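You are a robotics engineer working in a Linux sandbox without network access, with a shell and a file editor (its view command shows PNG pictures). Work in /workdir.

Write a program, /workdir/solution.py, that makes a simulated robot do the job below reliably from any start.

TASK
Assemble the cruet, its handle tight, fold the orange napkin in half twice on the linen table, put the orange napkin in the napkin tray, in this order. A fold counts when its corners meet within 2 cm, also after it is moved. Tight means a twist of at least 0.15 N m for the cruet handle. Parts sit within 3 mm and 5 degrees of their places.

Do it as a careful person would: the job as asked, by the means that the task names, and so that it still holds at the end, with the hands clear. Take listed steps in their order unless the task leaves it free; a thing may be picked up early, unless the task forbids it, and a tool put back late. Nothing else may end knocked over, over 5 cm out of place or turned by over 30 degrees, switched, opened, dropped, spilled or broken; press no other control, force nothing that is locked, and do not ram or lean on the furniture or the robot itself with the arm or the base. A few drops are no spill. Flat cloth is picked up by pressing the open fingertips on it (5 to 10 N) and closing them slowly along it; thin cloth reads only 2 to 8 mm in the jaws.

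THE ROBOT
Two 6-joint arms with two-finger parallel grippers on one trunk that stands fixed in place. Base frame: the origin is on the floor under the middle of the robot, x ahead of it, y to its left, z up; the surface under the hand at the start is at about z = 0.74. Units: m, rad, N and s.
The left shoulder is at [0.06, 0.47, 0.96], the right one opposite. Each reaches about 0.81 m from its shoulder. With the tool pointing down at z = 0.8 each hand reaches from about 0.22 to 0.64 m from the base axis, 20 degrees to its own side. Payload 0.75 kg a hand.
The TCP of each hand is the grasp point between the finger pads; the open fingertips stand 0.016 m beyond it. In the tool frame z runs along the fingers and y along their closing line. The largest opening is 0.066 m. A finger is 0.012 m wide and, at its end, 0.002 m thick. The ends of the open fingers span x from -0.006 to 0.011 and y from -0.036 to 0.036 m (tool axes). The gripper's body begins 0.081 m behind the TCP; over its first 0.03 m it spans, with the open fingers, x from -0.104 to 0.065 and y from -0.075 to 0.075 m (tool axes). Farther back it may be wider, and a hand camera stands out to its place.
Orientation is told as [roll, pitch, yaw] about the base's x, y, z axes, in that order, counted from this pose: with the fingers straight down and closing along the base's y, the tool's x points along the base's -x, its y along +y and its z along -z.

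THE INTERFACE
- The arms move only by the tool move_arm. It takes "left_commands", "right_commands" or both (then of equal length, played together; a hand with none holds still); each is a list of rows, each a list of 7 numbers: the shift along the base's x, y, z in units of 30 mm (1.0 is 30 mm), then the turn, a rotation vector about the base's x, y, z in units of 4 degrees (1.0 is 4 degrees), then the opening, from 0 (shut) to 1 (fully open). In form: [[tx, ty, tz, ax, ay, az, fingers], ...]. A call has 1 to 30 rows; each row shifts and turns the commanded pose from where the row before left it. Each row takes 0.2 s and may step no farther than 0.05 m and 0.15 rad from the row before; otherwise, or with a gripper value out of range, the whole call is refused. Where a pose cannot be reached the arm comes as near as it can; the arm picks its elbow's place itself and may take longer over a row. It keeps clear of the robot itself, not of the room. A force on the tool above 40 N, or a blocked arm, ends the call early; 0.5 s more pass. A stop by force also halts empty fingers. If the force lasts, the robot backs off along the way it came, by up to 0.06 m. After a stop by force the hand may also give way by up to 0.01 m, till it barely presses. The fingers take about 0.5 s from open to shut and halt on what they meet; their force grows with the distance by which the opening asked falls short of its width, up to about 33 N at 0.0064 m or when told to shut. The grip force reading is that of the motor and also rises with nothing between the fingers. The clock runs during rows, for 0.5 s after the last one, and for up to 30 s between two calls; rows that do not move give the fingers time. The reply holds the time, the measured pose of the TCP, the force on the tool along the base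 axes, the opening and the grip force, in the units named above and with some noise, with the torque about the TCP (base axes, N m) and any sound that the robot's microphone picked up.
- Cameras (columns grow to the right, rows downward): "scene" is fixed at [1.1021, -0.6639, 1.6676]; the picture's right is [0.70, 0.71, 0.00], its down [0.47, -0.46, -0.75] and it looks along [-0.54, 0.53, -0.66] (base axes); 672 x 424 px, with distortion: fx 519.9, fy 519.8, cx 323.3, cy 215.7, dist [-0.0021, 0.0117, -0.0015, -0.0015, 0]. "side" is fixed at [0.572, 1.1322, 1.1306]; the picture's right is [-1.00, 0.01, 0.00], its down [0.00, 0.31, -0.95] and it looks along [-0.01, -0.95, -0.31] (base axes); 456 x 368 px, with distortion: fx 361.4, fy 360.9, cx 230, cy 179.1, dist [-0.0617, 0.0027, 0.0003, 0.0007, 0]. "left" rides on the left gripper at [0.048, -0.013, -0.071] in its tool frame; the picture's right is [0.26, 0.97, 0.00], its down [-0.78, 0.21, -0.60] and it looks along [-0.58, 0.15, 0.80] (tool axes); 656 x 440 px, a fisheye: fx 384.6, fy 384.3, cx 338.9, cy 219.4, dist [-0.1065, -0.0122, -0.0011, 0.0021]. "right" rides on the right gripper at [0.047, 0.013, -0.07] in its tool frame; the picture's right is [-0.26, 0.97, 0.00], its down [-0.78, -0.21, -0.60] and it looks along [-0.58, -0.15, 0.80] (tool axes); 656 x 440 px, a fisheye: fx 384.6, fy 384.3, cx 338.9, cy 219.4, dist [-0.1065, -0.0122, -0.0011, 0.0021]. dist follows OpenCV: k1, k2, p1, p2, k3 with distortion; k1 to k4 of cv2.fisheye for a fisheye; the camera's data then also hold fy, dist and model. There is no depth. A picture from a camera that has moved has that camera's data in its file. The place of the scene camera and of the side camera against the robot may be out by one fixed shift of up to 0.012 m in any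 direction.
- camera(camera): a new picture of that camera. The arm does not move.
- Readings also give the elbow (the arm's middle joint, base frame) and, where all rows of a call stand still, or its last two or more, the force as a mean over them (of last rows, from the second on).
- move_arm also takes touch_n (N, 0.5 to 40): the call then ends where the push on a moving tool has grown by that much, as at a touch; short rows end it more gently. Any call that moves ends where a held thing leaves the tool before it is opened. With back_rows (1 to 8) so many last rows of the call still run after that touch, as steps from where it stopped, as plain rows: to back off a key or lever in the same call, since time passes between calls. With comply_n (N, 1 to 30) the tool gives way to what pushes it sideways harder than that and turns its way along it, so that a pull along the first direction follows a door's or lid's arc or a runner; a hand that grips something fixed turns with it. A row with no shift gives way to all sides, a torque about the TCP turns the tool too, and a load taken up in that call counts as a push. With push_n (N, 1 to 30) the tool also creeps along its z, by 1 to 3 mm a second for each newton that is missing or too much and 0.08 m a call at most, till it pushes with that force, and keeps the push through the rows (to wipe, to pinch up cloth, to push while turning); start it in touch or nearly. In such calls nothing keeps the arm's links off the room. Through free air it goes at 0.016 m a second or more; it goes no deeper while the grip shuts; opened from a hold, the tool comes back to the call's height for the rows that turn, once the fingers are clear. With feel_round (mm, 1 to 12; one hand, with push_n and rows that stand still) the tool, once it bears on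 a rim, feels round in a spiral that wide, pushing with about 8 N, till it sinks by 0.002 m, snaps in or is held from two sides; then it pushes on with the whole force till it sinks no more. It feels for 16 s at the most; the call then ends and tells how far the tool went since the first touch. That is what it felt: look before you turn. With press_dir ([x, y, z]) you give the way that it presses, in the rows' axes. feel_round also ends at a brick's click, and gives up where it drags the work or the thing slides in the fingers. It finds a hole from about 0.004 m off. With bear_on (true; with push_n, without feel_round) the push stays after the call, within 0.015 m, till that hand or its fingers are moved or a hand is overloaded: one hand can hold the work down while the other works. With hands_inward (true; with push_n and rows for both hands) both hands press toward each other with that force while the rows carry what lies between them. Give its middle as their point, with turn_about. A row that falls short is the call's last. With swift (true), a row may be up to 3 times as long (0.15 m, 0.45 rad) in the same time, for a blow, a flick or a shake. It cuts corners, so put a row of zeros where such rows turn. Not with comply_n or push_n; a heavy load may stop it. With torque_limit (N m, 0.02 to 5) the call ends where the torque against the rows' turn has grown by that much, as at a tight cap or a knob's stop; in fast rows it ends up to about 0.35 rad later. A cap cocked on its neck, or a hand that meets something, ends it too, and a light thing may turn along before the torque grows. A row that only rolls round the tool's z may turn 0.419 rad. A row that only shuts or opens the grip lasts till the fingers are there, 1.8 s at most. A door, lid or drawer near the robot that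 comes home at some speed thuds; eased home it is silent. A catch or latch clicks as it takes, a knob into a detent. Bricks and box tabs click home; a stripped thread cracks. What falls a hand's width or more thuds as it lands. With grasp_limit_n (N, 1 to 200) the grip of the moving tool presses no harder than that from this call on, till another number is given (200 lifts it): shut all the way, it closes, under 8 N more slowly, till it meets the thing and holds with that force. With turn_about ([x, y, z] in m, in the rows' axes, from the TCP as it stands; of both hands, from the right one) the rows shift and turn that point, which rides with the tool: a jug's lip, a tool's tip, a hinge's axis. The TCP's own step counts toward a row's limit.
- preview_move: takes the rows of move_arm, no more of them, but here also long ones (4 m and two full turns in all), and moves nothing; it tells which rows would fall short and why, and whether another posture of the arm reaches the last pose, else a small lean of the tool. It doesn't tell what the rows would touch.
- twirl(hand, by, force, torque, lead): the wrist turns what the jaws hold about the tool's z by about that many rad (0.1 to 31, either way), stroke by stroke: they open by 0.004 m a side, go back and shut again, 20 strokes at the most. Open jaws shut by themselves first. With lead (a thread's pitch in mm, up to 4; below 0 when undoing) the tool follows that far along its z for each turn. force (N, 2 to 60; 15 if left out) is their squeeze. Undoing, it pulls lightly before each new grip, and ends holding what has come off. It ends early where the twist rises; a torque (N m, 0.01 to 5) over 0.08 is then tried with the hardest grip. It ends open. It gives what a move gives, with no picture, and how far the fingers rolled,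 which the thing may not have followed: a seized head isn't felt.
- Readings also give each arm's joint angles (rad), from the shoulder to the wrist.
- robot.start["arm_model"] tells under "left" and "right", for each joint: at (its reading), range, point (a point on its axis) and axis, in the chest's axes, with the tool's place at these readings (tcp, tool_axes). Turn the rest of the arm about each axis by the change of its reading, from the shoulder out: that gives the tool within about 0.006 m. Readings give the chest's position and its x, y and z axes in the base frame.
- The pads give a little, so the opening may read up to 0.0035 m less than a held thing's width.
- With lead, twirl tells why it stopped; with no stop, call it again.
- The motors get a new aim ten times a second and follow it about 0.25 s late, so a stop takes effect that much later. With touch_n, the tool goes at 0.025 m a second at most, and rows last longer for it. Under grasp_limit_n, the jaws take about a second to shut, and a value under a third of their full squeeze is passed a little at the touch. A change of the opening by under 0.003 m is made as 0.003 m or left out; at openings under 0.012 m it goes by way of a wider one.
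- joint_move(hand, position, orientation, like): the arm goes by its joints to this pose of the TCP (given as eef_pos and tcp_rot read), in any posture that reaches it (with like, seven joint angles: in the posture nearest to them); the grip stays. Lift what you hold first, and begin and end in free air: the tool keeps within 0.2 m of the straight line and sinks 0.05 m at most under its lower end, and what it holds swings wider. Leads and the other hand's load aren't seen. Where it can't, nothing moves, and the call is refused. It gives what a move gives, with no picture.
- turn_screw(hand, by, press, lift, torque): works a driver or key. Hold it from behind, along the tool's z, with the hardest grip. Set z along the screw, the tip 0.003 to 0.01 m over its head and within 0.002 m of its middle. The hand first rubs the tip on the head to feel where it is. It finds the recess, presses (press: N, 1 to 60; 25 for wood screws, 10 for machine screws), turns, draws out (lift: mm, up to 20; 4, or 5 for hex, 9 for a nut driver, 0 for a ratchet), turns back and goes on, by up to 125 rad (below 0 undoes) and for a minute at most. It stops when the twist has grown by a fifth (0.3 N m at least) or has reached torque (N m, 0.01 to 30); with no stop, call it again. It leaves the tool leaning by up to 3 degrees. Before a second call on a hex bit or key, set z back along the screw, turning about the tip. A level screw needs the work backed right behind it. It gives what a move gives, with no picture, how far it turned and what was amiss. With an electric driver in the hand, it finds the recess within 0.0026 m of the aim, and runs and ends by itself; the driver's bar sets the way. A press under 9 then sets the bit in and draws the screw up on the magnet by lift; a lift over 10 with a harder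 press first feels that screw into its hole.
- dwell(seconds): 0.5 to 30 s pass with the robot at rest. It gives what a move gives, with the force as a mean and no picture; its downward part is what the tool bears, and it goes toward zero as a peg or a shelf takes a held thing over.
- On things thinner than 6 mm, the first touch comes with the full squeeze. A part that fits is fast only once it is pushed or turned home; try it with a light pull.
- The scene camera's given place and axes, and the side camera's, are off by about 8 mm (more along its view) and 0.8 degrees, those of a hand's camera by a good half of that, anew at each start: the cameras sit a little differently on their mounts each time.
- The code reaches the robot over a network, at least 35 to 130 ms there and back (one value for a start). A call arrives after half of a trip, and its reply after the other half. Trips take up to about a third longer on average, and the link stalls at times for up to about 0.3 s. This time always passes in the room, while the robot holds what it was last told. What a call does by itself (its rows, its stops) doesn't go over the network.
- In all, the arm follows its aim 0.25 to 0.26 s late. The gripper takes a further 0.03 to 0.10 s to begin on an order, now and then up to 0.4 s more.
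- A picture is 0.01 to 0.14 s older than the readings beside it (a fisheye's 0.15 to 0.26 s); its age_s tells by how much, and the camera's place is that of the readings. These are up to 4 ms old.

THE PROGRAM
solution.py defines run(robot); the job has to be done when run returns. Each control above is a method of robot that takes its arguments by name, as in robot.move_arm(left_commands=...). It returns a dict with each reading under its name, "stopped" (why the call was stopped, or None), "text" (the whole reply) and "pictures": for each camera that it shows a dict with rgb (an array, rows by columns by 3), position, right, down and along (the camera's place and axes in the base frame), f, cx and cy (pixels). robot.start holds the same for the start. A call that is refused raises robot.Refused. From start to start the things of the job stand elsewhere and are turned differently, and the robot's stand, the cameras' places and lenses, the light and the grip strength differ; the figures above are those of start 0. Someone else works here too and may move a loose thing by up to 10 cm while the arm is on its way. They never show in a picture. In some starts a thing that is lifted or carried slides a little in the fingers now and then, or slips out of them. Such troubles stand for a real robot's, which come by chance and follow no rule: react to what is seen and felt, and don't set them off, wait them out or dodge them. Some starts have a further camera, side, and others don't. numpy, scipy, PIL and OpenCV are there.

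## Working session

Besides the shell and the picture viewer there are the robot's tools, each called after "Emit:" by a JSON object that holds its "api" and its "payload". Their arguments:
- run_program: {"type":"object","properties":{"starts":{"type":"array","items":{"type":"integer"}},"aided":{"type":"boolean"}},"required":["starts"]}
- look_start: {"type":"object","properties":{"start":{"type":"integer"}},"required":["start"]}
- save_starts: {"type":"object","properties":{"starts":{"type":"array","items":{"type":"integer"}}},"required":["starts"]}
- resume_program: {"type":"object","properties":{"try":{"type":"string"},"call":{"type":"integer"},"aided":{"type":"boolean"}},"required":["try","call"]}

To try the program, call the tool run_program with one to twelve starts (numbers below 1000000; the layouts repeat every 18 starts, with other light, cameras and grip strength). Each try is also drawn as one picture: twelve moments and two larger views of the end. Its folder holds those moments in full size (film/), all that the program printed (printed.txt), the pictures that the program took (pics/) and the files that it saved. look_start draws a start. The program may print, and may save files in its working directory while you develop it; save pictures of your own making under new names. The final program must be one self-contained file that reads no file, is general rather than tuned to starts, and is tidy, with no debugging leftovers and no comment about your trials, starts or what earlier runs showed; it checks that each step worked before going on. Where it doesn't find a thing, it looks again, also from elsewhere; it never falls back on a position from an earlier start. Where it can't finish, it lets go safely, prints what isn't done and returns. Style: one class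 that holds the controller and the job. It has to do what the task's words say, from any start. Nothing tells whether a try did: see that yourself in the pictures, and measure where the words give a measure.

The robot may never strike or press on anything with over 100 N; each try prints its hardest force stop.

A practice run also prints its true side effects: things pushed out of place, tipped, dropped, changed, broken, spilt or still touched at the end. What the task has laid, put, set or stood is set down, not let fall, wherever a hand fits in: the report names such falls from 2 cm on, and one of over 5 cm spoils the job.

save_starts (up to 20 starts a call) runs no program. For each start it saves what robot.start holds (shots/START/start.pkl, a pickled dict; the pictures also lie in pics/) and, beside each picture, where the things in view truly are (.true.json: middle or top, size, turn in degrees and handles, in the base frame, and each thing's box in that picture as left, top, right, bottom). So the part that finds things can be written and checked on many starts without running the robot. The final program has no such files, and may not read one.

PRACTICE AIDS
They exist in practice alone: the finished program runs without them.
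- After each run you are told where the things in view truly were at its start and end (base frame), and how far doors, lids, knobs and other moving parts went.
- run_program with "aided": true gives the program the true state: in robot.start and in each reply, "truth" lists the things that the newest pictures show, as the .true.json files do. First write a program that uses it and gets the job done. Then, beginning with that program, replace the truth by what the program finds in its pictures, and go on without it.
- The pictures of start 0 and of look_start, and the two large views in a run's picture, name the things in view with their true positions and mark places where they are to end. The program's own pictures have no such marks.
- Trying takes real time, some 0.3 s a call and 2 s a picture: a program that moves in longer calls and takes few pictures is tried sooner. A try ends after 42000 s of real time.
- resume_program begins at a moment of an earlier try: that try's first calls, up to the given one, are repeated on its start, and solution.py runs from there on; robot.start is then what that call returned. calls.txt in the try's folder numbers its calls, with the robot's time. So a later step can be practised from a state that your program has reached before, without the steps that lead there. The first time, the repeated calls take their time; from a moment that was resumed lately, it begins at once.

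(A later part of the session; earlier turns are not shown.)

```bash
cd /workdir && cat build.sh && wc -l src/* && cat src/10_head.py src/20_geom.py
```

```text
#!/bin/bash
cd /workdir; cat src/*.py > job.py; python3 -c "import ast;ast.parse(open('job.py').read())"
   77 src/10_head.py
  221 src/20_geom.py
  168 src/30_control.py
   62 src/40_see.py
  528 total
"""Assemble the cruet, fold the orange napkin twice and lay it in the napkin tray."""
from types import SimpleNamespace as Record

import cv2
import numpy as np
from scipy.optimize import least_squares
from scipy.spatial.transform import Rotation

HANDS = ("left", "right")
UP = np.array([0.0, 0.0, 1.0])
UPRIGHT = np.eye(3)
FINGERS_DOWN = np.diag([-1.0, 1.0, -1.0])
JOINTS = [0, 1, 3, 4, 5, 6]           # the readings that belong to real joints
OPENING = 0.066
TIP = 0.016                           # fingertips beyond the TCP
TABLE_Z = 0.74
TRAY_Z = TABLE_Z + 0.004              # floor of the cruet tray

# A joint rests off its aim by its sag and its friction; both grow with gravity's lever (m).
SAG = np.array([0.0, 0.026, 0.018, 0.063, 0.040, 0.0])
FRICTION = np.array([0.0045, 0.001, 0.0, 0.0033, 0.0024, 0.0057])
FRICTION_BY_LEVER = np.array([0.0, 0.0154, 0.028, 0.058, 0.018, 0.0])

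# Straight edges of a finger's silhouette and two convex blocks that cover it:
# tool frame, y counted outward from the pad.
FINGER_EDGES = np.array([[(15.48, 17.39, -20), (8.2, 1.69, 16)],
                         [(7.5, 0.07, 15.86), (-1, 0.07, 15.86)],
                         [(-1.62, 0.07, 15.86), (-15.74, 3.94, -25)]]) / 1000
FINGER_BLOCKS = np.array([
    [(8.5, 0, 16), (-2, 0, 16), (8.5, 2, 16), (-2, 2, 16),
     (20, 5, -42), (20, 28, -42), (-22, 5, -42), (-22, 28, -42)],
    [(-22, 5, -42), (-22, 30, -42), (28, 6, -45), (28, 32, -45),
     (28, 7, -64), (28, 32, -64), (-32, 8, -70), (-32, 45, -70)]]) / 1000


def turned_shape(solids, circles, rims=()):
    """A thing made of upright tubes (x, y, inner r, outer r, z0, z1) with circular edges (x, y, r, z)."""
    return Record(solids=np.array(solids) / 1000, circles=np.array([*rims, *circles]) / 1000, rims=len(rims))


def pot_shape(r):
    return turned_shape([(0, 0, 0, r, 0, 46), (0, 0, 0, 0.8 * r, 52, 58)],
                        [(0, 0, 0.8 * r, 58), (0, 0, 0.8 * r, 52), (0, 0, r, 46)])


# grip_z: height of the fingertips on the part; seat: its place on the stand (m).
PARTS = {
    "column": Record(shape=turned_shape([(0, 0, 0, 10.3, 0, 55)], [(0, 0, 10.3, 55), (0, 0, 3.1, 55), (0, 0, 10.3, 0)]),
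                     radius=0.0103, height=0.055, grip_z=0.036, seat=np.array([0, 0, 0.012]), colour="brown"),
    "handle": Record(shape=turned_shape([(0, 0, 0, 12.5, 20, 35.7), (0, 0, 0, 11, 0, 10.5), (0, 0, 0, 9, 36, 39)],
                                        [(0, 0, 12.5, 35.7), (0, 0, 12.5, 20), (0, 0, 11, 10.5), (0, 0, 11, 0)]),
                     radius=0.0125, height=0.041, grip_z=0.022, seat=np.array([0, 0, 0.067]), colour="gold"),
    "mustard": Record(shape=pot_shape(23.9), radius=0.024, height=0.062, grip_z=0.028,
                      seat=np.array([-0.0333, -0.0333, 0.012]), colour="gold"),
    "oregano": Record(shape=pot_shape(18.4), radius=0.0185, height=0.062, grip_z=0.028,
                      seat=np.array([-0.0333, 0.0333, 0.012]), colour="green"),
    "pepper": Record(shape=pot_shape(20.9), radius=0.021, height=0.062, grip_z=0.028,
                     seat=np.array([0.0333, 0.0333, 0.012]), colour="black"),
    "salt": Record(shape=pot_shape(16), radius=0.016, height=0.062, grip_z=0.028,
                   seat=np.array([0.0333, -0.0333, 0.012]), colour="white"),
}
POTS = ("mustard", "oregano", "pepper", "salt")
RINGS = [(*PARTS[name].seat[:2] * 1000, PARTS[name].radius * 1000 + 4) for name in POTS]
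RING_Z = 0.024
ROD_Z = 0.078
STAND_RADIUS = 0.0764
STAND = turned_shape(
    [(0, 0, 0, 76.4, 9, 12), (0, 0, 0, 2.8, 12, 76)] + [(x, y, r - 3.5, r, 12, 24) for x, y, r in RINGS],
    [(0, 0, 76.4, 12.3)] + [(x, y, r - inset, z) for x, y, r in RINGS for inset, z in ((3.5, 24), (0, 12.3), (3.5, 12))],
    [(x, y, r, 24) for x, y, r in RINGS])
BRASS = np.array([0.3, 0.7, -0.8])    # colour weights under which a ring's rim stands out


class Unfinished(Exception):
    """A step that could not be done."""


def turn(vector):
    return cv2.Rodrigues(np.asarray(vector, float))[0]


def turn_vector(matrix):
    return Rotation.from_matrix(matrix).as_rotvec()


def norm(vector):
    return np.linalg.norm(vector, axis=-1)


def unit(vector):
    return vector / (norm(vector)[..., None] + 1e-12)


def at_height(point, z):
    return np.array([point[0], point[1], z])


def pointing_down(yaw):
    return turn(UP * yaw) @ FINGERS_DOWN


def forward(arm, angles):
    """TCP, tool axes, joint axes and joint points at these joint angles."""
    spin, shift, axes, points = np.eye(3), np.zeros(3), [], []
    for axis, point, angle in zip(arm.axes, arm.points, angles - arm.rest):
        axes.append(spin @ axis)
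        points.append(spin @ point + shift)
        step = turn(axis * angle)
        shift, spin = shift + spin @ (point - step @ point), spin @ step
    return spin @ arm.tcp + shift, spin @ arm.tool, np.array(axes), np.array(points)


def inverse(arm, pose, angles):
    """The joint angles near the given ones that bring the tool to a pose."""
    for _ in range(30):
        tcp, tool, axes, points = forward(arm, angles)
        error = np.r_[pose[0] - tcp, turn_vector(pose[1] @ tool.T)]
        if np.abs(error).max() < 1e-6:
            break
        slope = np.c_[np.cross(axes, tcp - points), axes].T
        angles = angles + np.clip(np.linalg.solve(slope.T @ slope + 1e-5 * np.eye(6), slope.T @ error), -0.2, 0.2)
    return angles


def joint_lead(arm, angles, senses):
    """How far each joint's aim has to lie beyond an angle that it approaches in the given sense."""
    tcp, tool, axes, points = forward(arm, angles)

    def lever(mass):
        return (np.cross(mass - points, -UP) * axes).sum(1)

    load = (lever(tcp + tool @ [0.005, 0, -0.107]) + lever(points[4]) * [0, 0.33, 0.33, 0, 0, 0]
            + lever(points[2]) * [0, 1.24, 0, 0, 0, 0])
    return senses * (FRICTION + FRICTION_BY_LEVER * np.abs(load)) - SAG * load


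def between(start, end, count):
    """Evenly spaced poses from just after start up to end."""
    spin = turn_vector(end[1] @ start[1].T)
    return [(start[0] + (end[0] - start[0]) * t, turn(spin * t) @ start[1]) for t in np.arange(1, count + 1) / count]


def project(view, points):
    """Pixels of points in space."""
    x, y, z = np.moveaxis((np.asarray(points) - view.place) @ view.axes, -1, 0)
    k = view.dist
    if view.fisheye:
        r = np.hypot(x, y) + 1e-12
        angle = np.minimum(np.arctan2(r, z), 1.4)
        gain = angle * np.polyval([k[3], k[2], k[1], k[0], 1], angle ** 2) / r
        return np.stack([x * gain, y * gain], -1) * view.focal + view.centre
    x, y = x / np.maximum(z, 1e-3), y / np.maximum(z, 1e-3)
    r2 = np.minimum(x * x + y * y, 2.0)
    gain = np.polyval([k[4], k[1], k[0], 1], r2)
    return np.stack([x * gain + 2 * k[2] * x * y + k[3] * (r2 + 2 * x * x),
                     y * gain + 2 * k[3] * x * y + k[2] * (r2 + 2 * y * y)], -1) * view.focal + view.centre


def sample(image, pixels):
    """Image values at pixels; zero outside."""
    grid = np.clip(pixels, -9, 9999).astype(np.float32).reshape(-1, pixels.shape[-2], 2)
    return cv2.remap(image, grid, None, cv2.INTER_LINEAR).reshape(pixels.shape[:-1] + image.shape[2:])


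def level_grid(centre, half, step):
    """Points of a level square, rows along x and columns along y."""
    ticks = np.arange(-half, half + step / 2, step)
    return np.stack(np.meshgrid(ticks, ticks, [0.0], indexing="ij"), -1)[:, :, 0] + centre


def unhidden(points, eye, solids):
    """Which points an eye above them sees past upright tubes."""
    slope = (eye - points)[:, :2] / np.maximum((eye - points)[:, 2:], 1e-4)
    seen = np.ones(len(points), bool)
    for x, y, inner, outer, z0, z1 in solids:
        low, high = np.maximum(z0 - points[:, 2], 0), z1 - points[:, 2]
        entry = points[:, :2] + slope * low[:, None] - (x, y)
        run = slope * (high - low)[:, None]
        nearest = norm(entry + run * np.clip(-(entry * run).sum(1) / (norm(run) ** 2 + 1e-14), 0, 1)[:, None])
        farthest = np.maximum(norm(entry), norm(entry + run))
        seen &= ~((high > low + 1e-4) & (nearest < outer - 1e-4) & (farthest > inner + 1e-4))
    return seen


def outline(shape, eye):
    """Points, tangents and rim flags of the edges that a shape shows to an eye, all in the shape's frame."""
    rows = []
    for index, (x, y, r, z) in enumerate(shape.circles):
        a = np.linspace(0, 2 * np.pi, int(np.clip(r * 3500, 24, 100)), endpoint=False)
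        rows.append(np.c_[x + r * np.cos(a), y + r * np.sin(a), z + 0 * a,
                          -np.sin(a), np.cos(a), 0 * a, 0 * a + (index < shape.rims)])
    for x, y, _, r, z0, z1 in shape.solids:
        toward = eye[:2] - (x, y)
        for side in (-1, 1):
            a = np.arctan2(toward[1], toward[0]) + side * np.arccos(min(1.0, r / (norm(toward) + 1e-9)))
            heights = np.arange(z0 + 0.002, z1 - 0.001, 0.002) if norm(toward) > 1.3 * r else []
            rows += [[(x + r * np.cos(a), y + r * np.sin(a), z, 0, 0, 1, 0)] for z in heights]
    rows = np.vstack(rows)
    rows = rows[unhidden(rows[:, :3], eye, shape.solids)]
    return rows[:, :3], rows[:, 3:6], rows[:, 6] > 0


def edge_normals(view, points, tangents):
    pixels = project(view, points)
    along = unit(project(view, points + 1e-4 * unit(tangents)) - pixels)
    return pixels, np.stack([-along[..., 1], along[..., 0]], -1)


def find_edges(image, pixels, normals, reach, weights=None):
    """Offset along each normal to the best edge within reach, and its strength.

    Where a row of weights isn't zero, only a fall of that mix of colours counts as an edge."""
    steps = np.arange(-reach - 1, reach + 1.01, 0.5)
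    profile = sample(image, pixels[:, None] + normals[:, None] * steps[:, None])
    change = profile[:, 2:] - profile[:, :-2]
    strength = norm(change)
    if weights is not None:
        fall = np.maximum(-(change * weights[:, None]).sum(2), 0)
        strength = np.where(weights.any(1)[:, None], fall, strength)
    before, here, after = strength[:, :-2], strength[:, 1:-1], strength[:, 2:]
    merit = (here >= after) * (here > before) * np.sqrt(here) * np.exp(-0.5 * (steps[2:-2] / (0.8 * reach)) ** 2)
    best = np.arange(len(pixels)), merit.argmax(1)
    fine = 0.25 * (before[best] - after[best]) / (before[best] - 2 * here[best] + after[best] - 1e-6)
    return steps[2:-2][best[1]] + np.clip(fine, -0.5, 0.5), here[best] * (merit[best] > 0)


def fit_shape(view, shape, pose, spread, reaches, others=(), prior=None):
    """Lay a shape's edges on the picture's. spread: how far its place (3) and turn (3) may be from the prior."""
    place, axes = pose
    prior = prior or pose
    stiffness = np.diag(1 / np.square(spread))
    support, count = 0.0, 0
    for reach in reaches:
        local, tangents, rim = outline(shape, (view.place - place) @ axes)
        points = place + local @ axes.T
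        pixels, normals = edge_normals(view, points, tangents @ axes.T)
        seen = (sample(view.free, pixels) > 0.99) & unhidden(points, view.place, others)
        count = seen.sum()
        if count < 15:
            return Record(place=place, axes=axes, support=0.0, count=count)
        local, pixels, normals = local[seen], pixels[seen], normals[seen]
        offsets, strength = find_edges(view.image, pixels, normals, reach, rim[seen, None] * BRASS)
        targets = pixels + normals * offsets[:, None]
        trust = np.clip((strength - 4) / 8, 0, 1) * np.where(rim[seen], max(1.0, reach / 2), 1.0)
        for _ in range(3):
            arms = local @ axes.T
            pixels = project(view, place + arms)
            miss = ((pixels - targets) * normals).sum(1)
            slope = np.stack([((project(view, place + arms + 1e-5 * e) - pixels) * normals).sum(1) / 1e-5
                              for e in np.eye(3)], 1)
            slope = np.c_[slope, np.cross(arms, slope)]
            weight = trust / (1 + (4 * miss / reach) ** 2) / (0.5 * reach) ** 2
            drift = np.r_[place - prior[0], turn_vector(axes @ prior[1].T)]
            step = -np.linalg.solve(slope.T @ (slope * weight[:, None]) + stiffness,
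                                    slope.T @ (weight * miss) + stiffness @ drift)
            place, axes = place + step[:3], turn(step[3:]) @ axes
        support = float(np.mean((np.abs(miss) < 1.0) * np.minimum(trust, 1)))
    return Record(place=place, axes=axes, support=support, count=count)


def circle_scores(view, grid, radii, width):
    """For each radius, how well a circle about each point of a level grid lies on edges of the picture."""
    step = grid[1, 0, 0] - grid[0, 0, 0]
    pixels = project(view, grid)
    flat = cv2.GaussianBlur(sample(view.image, pixels), (0, 0), 0.7)
    gx, gy = np.gradient(flat, axis=(0, 1))
    field = ((gx + 1j * gy) ** 2).sum(2)
    field *= cv2.erode(sample(view.free, pixels), np.ones((3, 3))) / (np.abs(field) + 60)
    scores = []
    for radius in radii:
        spots = level_grid(np.zeros(3), step * np.ceil((radius + 3 * width) / step), step)
        spots = spots[..., 0] + 1j * spots[..., 1]
        band = np.exp(-0.5 * ((np.abs(spots) - radius) / width) ** 2)
        kernel = band / band.sum() * np.exp(2j * np.angle(spots))
        scores.append(sum(cv2.filter2D(np.ascontiguousarray(part(field)), -1, np.ascontiguousarray(part(kernel)),
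                                       borderType=cv2.BORDER_CONSTANT) for part in (np.real, np.imag)))
    return scores


def peaks(score, count):
    """Indices of the highest local maxima of a map."""
    rows, columns = np.nonzero((score >= cv2.dilate(score, np.ones((7, 7)))) & (score > 0))
    order = np.argsort(-score[rows, columns])[:count]
    return list(zip(rows[order], columns[order]))


def coloured(rgb, colour):
    """Which pixels are of the named colour."""
    hsv = cv2.cvtColor(rgb.reshape(1, -1, 3).astype(np.float32) / 255, cv2.COLOR_RGB2HSV).reshape(rgb.shape)
    hue, saturation, value = np.moveaxis(hsv, -1, 0)
    hue = (hue + 60) % 360 - 60
    return {"gold": (hue > 25) & (hue < 65) & (saturation > 0.35),
            "green": (hue > 70) & (hue < 180) & (saturation > 0.25),
            "brown": (hue > -25) & (hue < 36) & (saturation > 0.15) & (value < 0.85),
            "black": value < 0.4,
            "white": (saturation < 0.35) & (value > 0.35)}[colour]
```

```bash
cd /workdir && cat src/30_control.py src/40_see.py && cat dev/rec.py dev/off.py && cat solution.py
```

```text
class Job:
    """The controller of both arms and the steps of the job."""

    def __init__(self, robot):
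        self.robot = robot
        self.reading = robot.start
        self.arms = {hand: self.arm_record(hand) for hand in HANDS}
        self.stand = None             # pose of the cruet stand
        self.places = {}              # foot of each part where it was last seen
        self.sightings = []           # joint angles with the stand's pose in the right camera
        self.held = None              # the part in the right hand and its pose in the tool frame

    # ---- Arms ----

    def arm_record(self, hand):
        start = self.robot.start
        model, chest = start["arm_model"][hand], np.array(start["chest position"])
        arm = Record(rest=np.array(model["at"])[JOINTS], points=np.array(model["point"])[JOINTS] + chest,
                     axes=unit(np.array(model["axis"])[JOINTS]), tcp=np.array(model["tcp"]) + chest,
                     tool=turn(turn_vector(np.array(model["tool_axes"]).T)),
                     offsets=np.zeros(6), senses=np.zeros(6), aim=self.read_pose(hand), opening=OPENING)
        picture = start["pictures"][hand]
        tcp, tool = arm.aim
        arm.mount = (tool.T @ (picture["position"] - tcp), tool.T @ self.camera_axes(picture))
        return arm

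    def read_pose(self, hand):
        return (np.array(self.reading[hand + "_eef_pos"]),
                Rotation.from_euler("xyz", self.reading[hand + "_tcp_rot"]).as_matrix() @ FINGERS_DOWN)

    def angles(self, hand):
        return inverse(self.arms[hand], self.read_pose(hand), np.array(self.reading[hand + "_joint angles"])[JOINTS])

    def pose(self, hand):
        """Where the tool truly is: the reading with the joints' offsets."""
        return forward(self.arms[hand], self.angles(hand) + self.arms[hand].offsets)[:2]

    def width(self, hand):
        return self.reading[hand + "_grip_width"]

    def upward_force(self, hand):
        return self.reading.get(hand + "_mean force", self.reading[hand + "_wrist_force"])[2]

    def send(self, aims, **options):
        """Play commanded poses as rows, and keep track of the pose that each hand is left aiming at."""
        for hand, poses in aims.items():
            arm, rows = self.arms[hand], []
            for place, tool in poses:
                shift, spin = place - arm.aim[0], turn_vector(tool @ arm.aim[1].T)
                shift, spin = shift / max(1, norm(shift) / 0.049), spin / max(1, norm(spin) / 0.148)
                rows.append([*map(float, shift / 0.03), *map(float, spin / np.radians(4)), float(arm.opening / OPENING)])
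                arm.aim = arm.aim[0] + shift, turn(spin) @ arm.aim[1]
            options[hand + "_commands"] = rows
        self.reading = self.robot.move_arm(**options)
        stopped = self.reading["stopped"]
        for hand in aims:
            arm, (place, tool) = self.arms[hand], self.read_pose(hand)
            if stopped and "row's line" in stopped:
                way = unit(aims[hand][-1][0] - aims[hand][0][0])
                arm.aim = arm.aim[0] + way * ((place - arm.aim[0]) @ way), arm.aim[1]
            elif stopped or "push_n" in options:
                arm.aim = place, tool
        return stopped

    def follow(self, paths, rest=1, **options):
        """Lead the hands through true poses, one a row, with their joints' sag and friction made up for."""
        aims = {}
        for hand, path in paths.items():
            arm, angles, aims[hand] = self.arms[hand], self.angles(hand), []
            for pose in path:
                wanted = inverse(arm, pose, angles + arm.offsets) - arm.offsets
                arm.senses = np.clip(arm.senses + (wanted - angles) / 0.001, -1, 1)
                angles = wanted
                aims[hand].append(forward(arm, angles + joint_lead(arm, angles, arm.senses))[:2])
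            aims[hand] += aims[hand][-1:] * rest
        for first in range(0, max(map(len, aims.values())), 30):
            stopped = self.send({hand: poses[first:first + 30] for hand, poses in aims.items()}, **options)
            if stopped:
                return stopped
        return None

    def move(self, *goals, step=0.025, **options):
        """Move in straight lines through goals, each a dict of a true pose for every hand that takes part."""
        paths = {hand: [self.pose(hand)] for hand in goals[0]}
        for goal in goals:
            count = max(max(norm(goal[hand][0] - path[-1][0]) / step,
                            norm(turn_vector(goal[hand][1] @ path[-1][1].T)) / 0.11) for hand, path in paths.items())
            for hand, path in paths.items():
                path += between(path[-1], goal[hand], int(count) + 1)
        return self.follow({hand: path[1:] for hand, path in paths.items()}, **options)

    def stay(self, hands, rows, **options):
        return self.send({hand: [self.arms[hand].aim] * rows for hand in hands}, **options)

    def set_opening(self, hands, opening, rows=3, **options):
        for hand in hands:
            self.arms[hand].opening = min(opening, OPENING)
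        return self.stay(hands, rows, **options)

    def reset_aim(self, hand):
        """In free air, give the arm an absolute aim, so that the commanded pose is known exactly."""
        place, tool = self.read_pose(hand)
        place = place + 0.01 * UP
        try:
            self.reading = self.robot.joint_move(hand=hand, position=place.tolist(),
                                                 orientation=list(self.reading[hand + "_tcp_rot"]),
                                                 like=list(self.reading[hand + "_joint angles"]))
        except self.robot.Refused:
            return
        self.arms[hand].aim = place, tool

    # ---- Cameras ----

    @staticmethod
    def camera_axes(picture):
        return turn(turn_vector(np.array([picture["right"], picture["down"], picture["along"]]).T))

    def look(self, camera):
        """A new picture with its camera's true pose and a mask of the pixels that show the room."""
        picture = self.robot.camera(camera=camera)["pictures"][camera]
        rgb = np.asarray(picture["rgb"], np.float32)
        view = Record(rgb=rgb, image=cv2.GaussianBlur(255 * (rgb / 255) ** 0.75, (0, 0), 0.7),
                      focal=np.array([picture["f"], picture.get("fy", picture["f"])]),
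                      centre=np.array([picture["cx"], picture["cy"]]), dist=np.array(picture.get("dist", [0.0] * 5)),
                      fisheye=picture.get("model") == "fisheye",
                      place=np.array(picture["position"]), axes=self.camera_axes(picture))
        free = np.zeros(rgb.shape[:2], np.float32)
        free[1:-1, 1:-1] = 1
        if camera in HANDS:
            view.place, view.axes = self.arms[camera].mount
            for side in (-1, 1):
                for block in (FINGER_BLOCKS + [0, self.width(camera) / 2, 0]) * [1, side, 1]:
                    cloud = np.linspace(block[:, None], block[None], 6).reshape(-1, 3)
                    cv2.fillConvexPoly(free, cv2.convexHull(project(view, cloud).astype(np.int32)), 0)
            tcp, tool = self.pose(camera)
            view.place, view.axes = tcp + tool @ view.place, tool @ view.axes
        view.free = cv2.erode(free, np.ones((7, 7)))
        return view

    def calibrate_camera(self, hand):
        """Find the hand camera's place on the tool from the dark fingers' edges; returns the share that fits."""
        arm, view = self.arms[hand], self.look(hand)
        view.place, view.axes = arm.mount
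        points, tangents = [], []
        for side in (-1, 1):
            for start, end in (FINGER_EDGES + [0, self.width(hand) / 2, 0]) * [1, side, 1]:
                points.append(np.linspace(start, end, 22)[1:-1])
                tangents.append(np.tile((end - start) * side, (20, 1)))
        points, tangents = np.vstack(points), np.vstack(tangents)
        normals = edge_normals(view, points, tangents)[1]
        ticks = np.arange(-0.016, 0.0161, 0.001)
        shifts = np.stack(np.meshgrid(ticks, ticks[4:-4], ticks), -1).reshape(-1, 1, 3)
        pixels = project(view, points[::3] - shifts)
        light = np.log(cv2.GaussianBlur(view.rgb.max(2), (0, 0), 1.5) + 20)
        contrast = sample(light, pixels + 4 * normals[::3]) - sample(light, pixels - 4 * normals[::3])
        shift = shifts[np.clip(contrast, -0.8, 0.8).sum(1).argmax(), 0]
        for reach in (6, 3, 2):
            pixels, normals = edge_normals(view, points - shift, tangents)
            offsets, strength = find_edges(view.image, pixels, normals, reach, np.full((len(pixels), 3), -0.5))
            targets, good = pixels + normals * offsets[:, None], strength > 10
            fit = least_squares(lambda s: ((project(view, points - s) - targets) * normals).sum(1) * good, shift,
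                                loss="soft_l1", f_scale=0.4, x_scale=0.001)
            shift = fit.x
        share = np.mean(good & (np.abs(fit.fun) < 1.2))
        if share > 0.6:
            arm.mount = arm.mount[0] + shift, arm.mount[1]
        return share

    # ---- Seeing the cruet ----

    def solids(self, but=None):
        """The tubes that make up everything known on the cruet tray, in the base frame."""
        things = [(PARTS[name].shape, place, UPRIGHT) for name, place in self.places.items() if name != but]
        if self.stand and but != "stand":
            things.append((STAND, *self.stand))
        return [(*(place + axes @ [x, y, 0])[:2], inner, outer + 0.001, z0 + place[2], z1 + place[2])
                for shape, place, axes in things for x, y, inner, outer, z0, z1 in shape.solids]

    def search_stand(self, view, near, spread):
        """Search a picture for the stand's four rings and fit the whole stand to it."""
        grid = level_grid(at_height(near, TRAY_Z + RING_Z), 0.24, 0.001)
        scores = circle_scores(view, grid, [PARTS[name].radius + 0.002 for name in POTS], 0.0015)
        scores = [cv2.dilate(score, np.ones((5, 5))) for score in scores]
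        guesses = []
        for yaw in np.radians(np.arange(0, 360, 5)):
            spots = [np.round(turn(UP * yaw) @ PARTS[name].seat / 0.001).astype(int)[:2] for name in POTS]
            total = sum(np.roll(score, -spot, (0, 1)) for score, spot in zip(scores, spots))
            total = cv2.blur(total, (3, 3))
            best = np.unravel_index(total.argmax(), total.shape)
            guesses.append((total[best], yaw, at_height(grid[best], TRAY_Z)))
        guesses = [g for i, g in enumerate(guesses) if g[0] >= max(guesses[i - 1][0], guesses[(i + 1) % 72][0])]
        fits = [fit_shape(view, STAND, (place, turn(UP * yaw)), spread, (8, 6, 6, 4, 3, 2), self.solids("stand"))
                for _, yaw, place in sorted(guesses, key=lambda g: -g[0])[:4]]
        return max(fits, key=lambda fit: fit.support)

    def colour_share(self, view, name, fit, others):
        """How much of a fitted part shows the colours that it should."""
        part = PARTS[name]
        _, _, radius, z = part.shape.circles[0]
        patches = [(part.colour, 0.65 * radius, z + 0.003 * (name == "handle"))]
        if name in POTS:
            patches = [("white", 0.7 * radius, z + 0.002), (part.colour, 0.93 * part.radius, 0.048)]
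        shares = []
        for colour, r, z in patches:
            a = np.linspace(0, 2 * np.pi, 40, endpoint=False)
            local = np.c_[r * np.cos(a), r * np.sin(a), z + 0 * a]
            if name in POTS:
                local = local[unhidden(local, (view.place - fit.place) @ fit.axes, part.shape.solids)]
            points = fit.place + local @ fit.axes.T
            pixels = project(view, points)
            seen = (sample(view.free, pixels) > 0.99) & unhidden(points, view.place, others)
            shares.append(coloured(sample(view.rgb, pixels), colour)[seen].mean() if seen.sum() > 3 else 0.0)
        return min(shares)

    def search_part(self, view, name, near, half):
        """The best match for an upright part whose foot lies within half of near, or None."""
        part, others = PARTS[name], self.solids(name)
        _, _, radius, z = part.shape.circles[0]
        grid = level_grid(near + UP * z, half + 0.025, 0.001)
        score = circle_scores(view, grid, [radius], 0.001)[0]
        score[np.abs(grid - near)[..., :2].max(2) > half] = 0
        fits = []
        for peak in peaks(score, 4 if half < 0.03 else 14):
            fit = fit_shape(view, part.shape, (grid[peak] - UP * z, UPRIGHT), [0.01, 0.01, 0.001, 1e-3, 1e-3, 1e-3],
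                            (4, 3, 2), others)
            fit.colour = self.colour_share(view, name, fit, others)
            fit.merit = fit.support * min(1.0, fit.colour / 0.6) * min(1.0, fit.count / 60)
            fits.append(fit)
        return max(fits, key=lambda fit: fit.merit, default=None)

"""dev-only recorder around robot"""
import pickle, time, numpy as np
class Rec:
    def __init__(s,robot):
        s._r=robot; s.start=robot.start; s.Refused=robot.Refused; s.f=open('log.pkl','wb'); s.n=0
        s.truth=robot.start.get('truth'); s._d(('start',{},robot.start))
    def _d(s,x):
        pickle.dump(x,s.f); s.f.flush()
    def note(s,k,v=None): s._d(('note',{'k':k},v))
    def true(s,name):
        for t in s.truth or []:
            if t['name']==name and 'centre' in t: return t
    def __getattr__(s,name):
        fn=getattr(s._r,name)
        def call(**kw):
            r=fn(**kw); s.n+=1
            if r.get('truth'): s.truth=r['truth']
            q={k:v for k,v in r.items() if k!='arm_model'}; q['n']=s.n
            if q.get('pictures'):
                import cv2
                q['pictures']={c:dict(p,rgb=cv2.imencode('.png',p['rgb'])[1]) for c,p in q['pictures'].items()}
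            s._d((name,kw,q)); return r
        return call
def load(path):
    import cv2,glob,os
    if isinstance(path,int): path=glob.glob(f'/workdir/runs/{path:03d}_*')[0]
    out=[]
    with open(os.path.join(path,'log.pkl'),'rb') as f:
        while True:
            try: x=pickle.load(f)
            except Exception: break
            if x[0]!='note':
                for p in (x[2].get('pictures') or {}).values():
                    if p['rgb'].ndim<3: p['rgb']=cv2.imdecode(p['rgb'],1)
            out.append(x)
    return out
def shots(path,cam=None):
    """(picture, last readings, truth, call number, camera)"""
    last=None; out=[]
    for name,kw,r in load(path):
        if name=='note': continue
        if 't' in r and 'right_eef_pos' in r: last=r
        for c,p in (r.get('pictures') or {}).items():
            if cam is None or c==cam: out.append(dict(pic=p,read=last,truth=r.get('truth'),n=r.get('n',0),cam=c))
    return out
"""offline: Job fed from recorded pictures"""
import sys; sys.path[:0]=['/workdir/dev','/workdir']
from rec import *; from mont import *; from job import *; import job, json, time
np.set_printoptions(precision=1,suppress=True,linewidth=200,sign=' ',floatmode='fixed')
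FULL=dict(column='cruet column',handle='cruet handle',mustard='mustard pot',oregano='oregano pot',pepper='pepper pot',salt='salt pot',stand='cruet stand')
class Fake:
    def __init__(s,start): s.start=start; s.pic=None
    def camera(s,camera): return {'pictures':{camera:s.pic or s.start['pictures'][camera]}}
def feed(j,s): j.robot.pic=s['pic']; j.reading=s['read']
def tru(truth,name):
    for t in truth:
        if t['name']==FULL.get(name,name) and 'centre' in t: return t
def foot(truth,name):
    t=tru(truth,name); return at_height(t['centre'],t['foot_top_z'][0])
def overlay(view,items,k=1):
    im=cv2.resize(view.rgb[...,::-1].astype(np.uint8),None,fx=k,fy=k,interpolation=cv2.INTER_CUBIC)
    for shape,place,axes in items:
        P=outline(shape,(view.place-place)@axes)[0]
        for u in project(view,place+P@axes.T): cv2.circle(im,tuple(np.round(((u+.5)*k-.5)*8).astype(int)),5,(255,255,0),-1,cv2.LINE_AA,3)
    return im
import numpy as np, os, pickle, time, sys
sys.path.insert(0,'/workdir/dev')
from rec import Rec
from kin import *
def run(robot):
    robot=Rec(robot); sys.stdout=open('out.txt','w',buffering=1)
    H=('left','right')
    cmd={h:[np.array(robot.start[h+'_eef_pos']),Ro.from_euler('xyz',robot.start[h+'_tcp_rot'])] for h in H}
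    def go(T,g=1,extra=1,step=.025,**k):
        n=1
        for h,(p,q) in T.items():
            n=int(max(n,np.ceil(np.linalg.norm(p-cmd[h][0])/step),np.ceil((q*cmd[h][1].inv()).magnitude()/0.12)))
        n=min(n,29)
        for h,(p,q) in T.items():
            d=np.array(p)-cmd[h][0]; w=(q*cmd[h][1].inv()).as_rotvec()
            k[h+'_commands']=[list(d/n/0.03)+list(np.degrees(w)/n/4)+[g]]*n+[[0]*6+[g]]*extra; cmd[h]=[np.array(p),q]
        return robot.move_arm(**k)
    rs=np.random.RandomState(int(robot.start['right_eef_pos'][0]*1e4))
    for i in range(70):
        T={}
        for h,s in zip(H,(1,-1)):
            if i%2==0:
                while True:
                    p=np.array([rs.uniform(.22,.68),s*rs.uniform(.17,.5),rs.uniform(.87 if s<0 else .83,.93)]); d=p[:2]-[.06,.47*s]; r=np.linalg.norm(d)
                    if .28<r<.67: break
                t=max(0,(r-.54)*5)+rs.uniform(0,.15)*rs.randint(2)
                q=Ro.from_rotvec(np.array([d[1],-d[0],0])/r*t)*Ro.from_rotvec([0,0,rs.uniform(-1.5,1.5)])
            else: p=cmd[h][0]+rs.uniform(-1,1,3)*.015; q=cmd[h][1]
            T[h]=(p,q)
        r=go(T,step=.025 if i%2==0 else .005)
        if r['stopped']: print(i,r['stopped'])
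    robot.note('end')
    I=Ro.identity()
    def sh(l,r): print(l,r['t'],r['stopped'],r['right_eef_pos'],r['right_tcp_rot'],r['right_wrist_force'],r.get('right_mean force'),[x for x in r['text'].split('\n') if not x.startswith(('left','right','chest','t:'))])
    sh('a',go({'right':(np.array([.4,-.3,.93]),I),'left':(np.array([.4,.3,.93]),I)}))
    r=robot.preview_move(right_commands=[[0,0,0,0,0,0,1]]); print({k:v for k,v in r.items() if k!='truth'})
    r=robot.preview_move(right_commands=[[10,0,0,0,0,0,1]]); print({k:v for k,v in r.items() if k!='truth'})
    for p in ([.4,-.3,.93],[.4,-.3,.92],[.45,-.55,.9],[.45,-.55,.80],[.452,-.55,.80]):
        try: sh(('jm',p),robot.joint_move(hand='right',position=p,orientation=[0,0,0]))
        except robot.Refused as e: print(e)
    for tn in (2,4,8):
        sh('down',robot.move_arm(right_commands=[[0,0,-.25,0,0,0,.3]]*3))
        sh(('touch',tn),robot.move_arm(right_commands=[[0,0,-.1,0,0,0,.3]]*25,touch_n=tn))
        sh('hold',robot.move_arm(right_commands=[[0,0,0,0,0,0,.3]]*3))
        sh('up30',robot.move_arm(right_commands=[[0,0,.25,0,0,0,.3]]*4))
        sh('jm',robot.joint_move(hand='right',position=[.45,-.55,.80],orientation=[0,0,0]))
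    for i in range(16): sh(('dn',800-5*i-5),robot.move_arm(right_commands=[[0,0,-5/30,0,0,0,.3]]+[[0,0,0,0,0,0,.3]]*3))
    sh('up',robot.move_arm(right_commands=[[0,0,.25,0,0,0,.3]]*4))
    sh('push',robot.move_arm(right_commands=[[0,0,0,0,0,0,.3]]*10,push_n=7))
    sh('hold',robot.move_arm(right_commands=[[0,0,0,0,0,0,.3]]*3))
    sh('up30',robot.move_arm(right_commands=[[0,0,.25,0,0,0,.3]]*4))
    sh('up30',robot.move_arm(right_commands=[[0,0,.25,0,0,0,.3]]*4))
```

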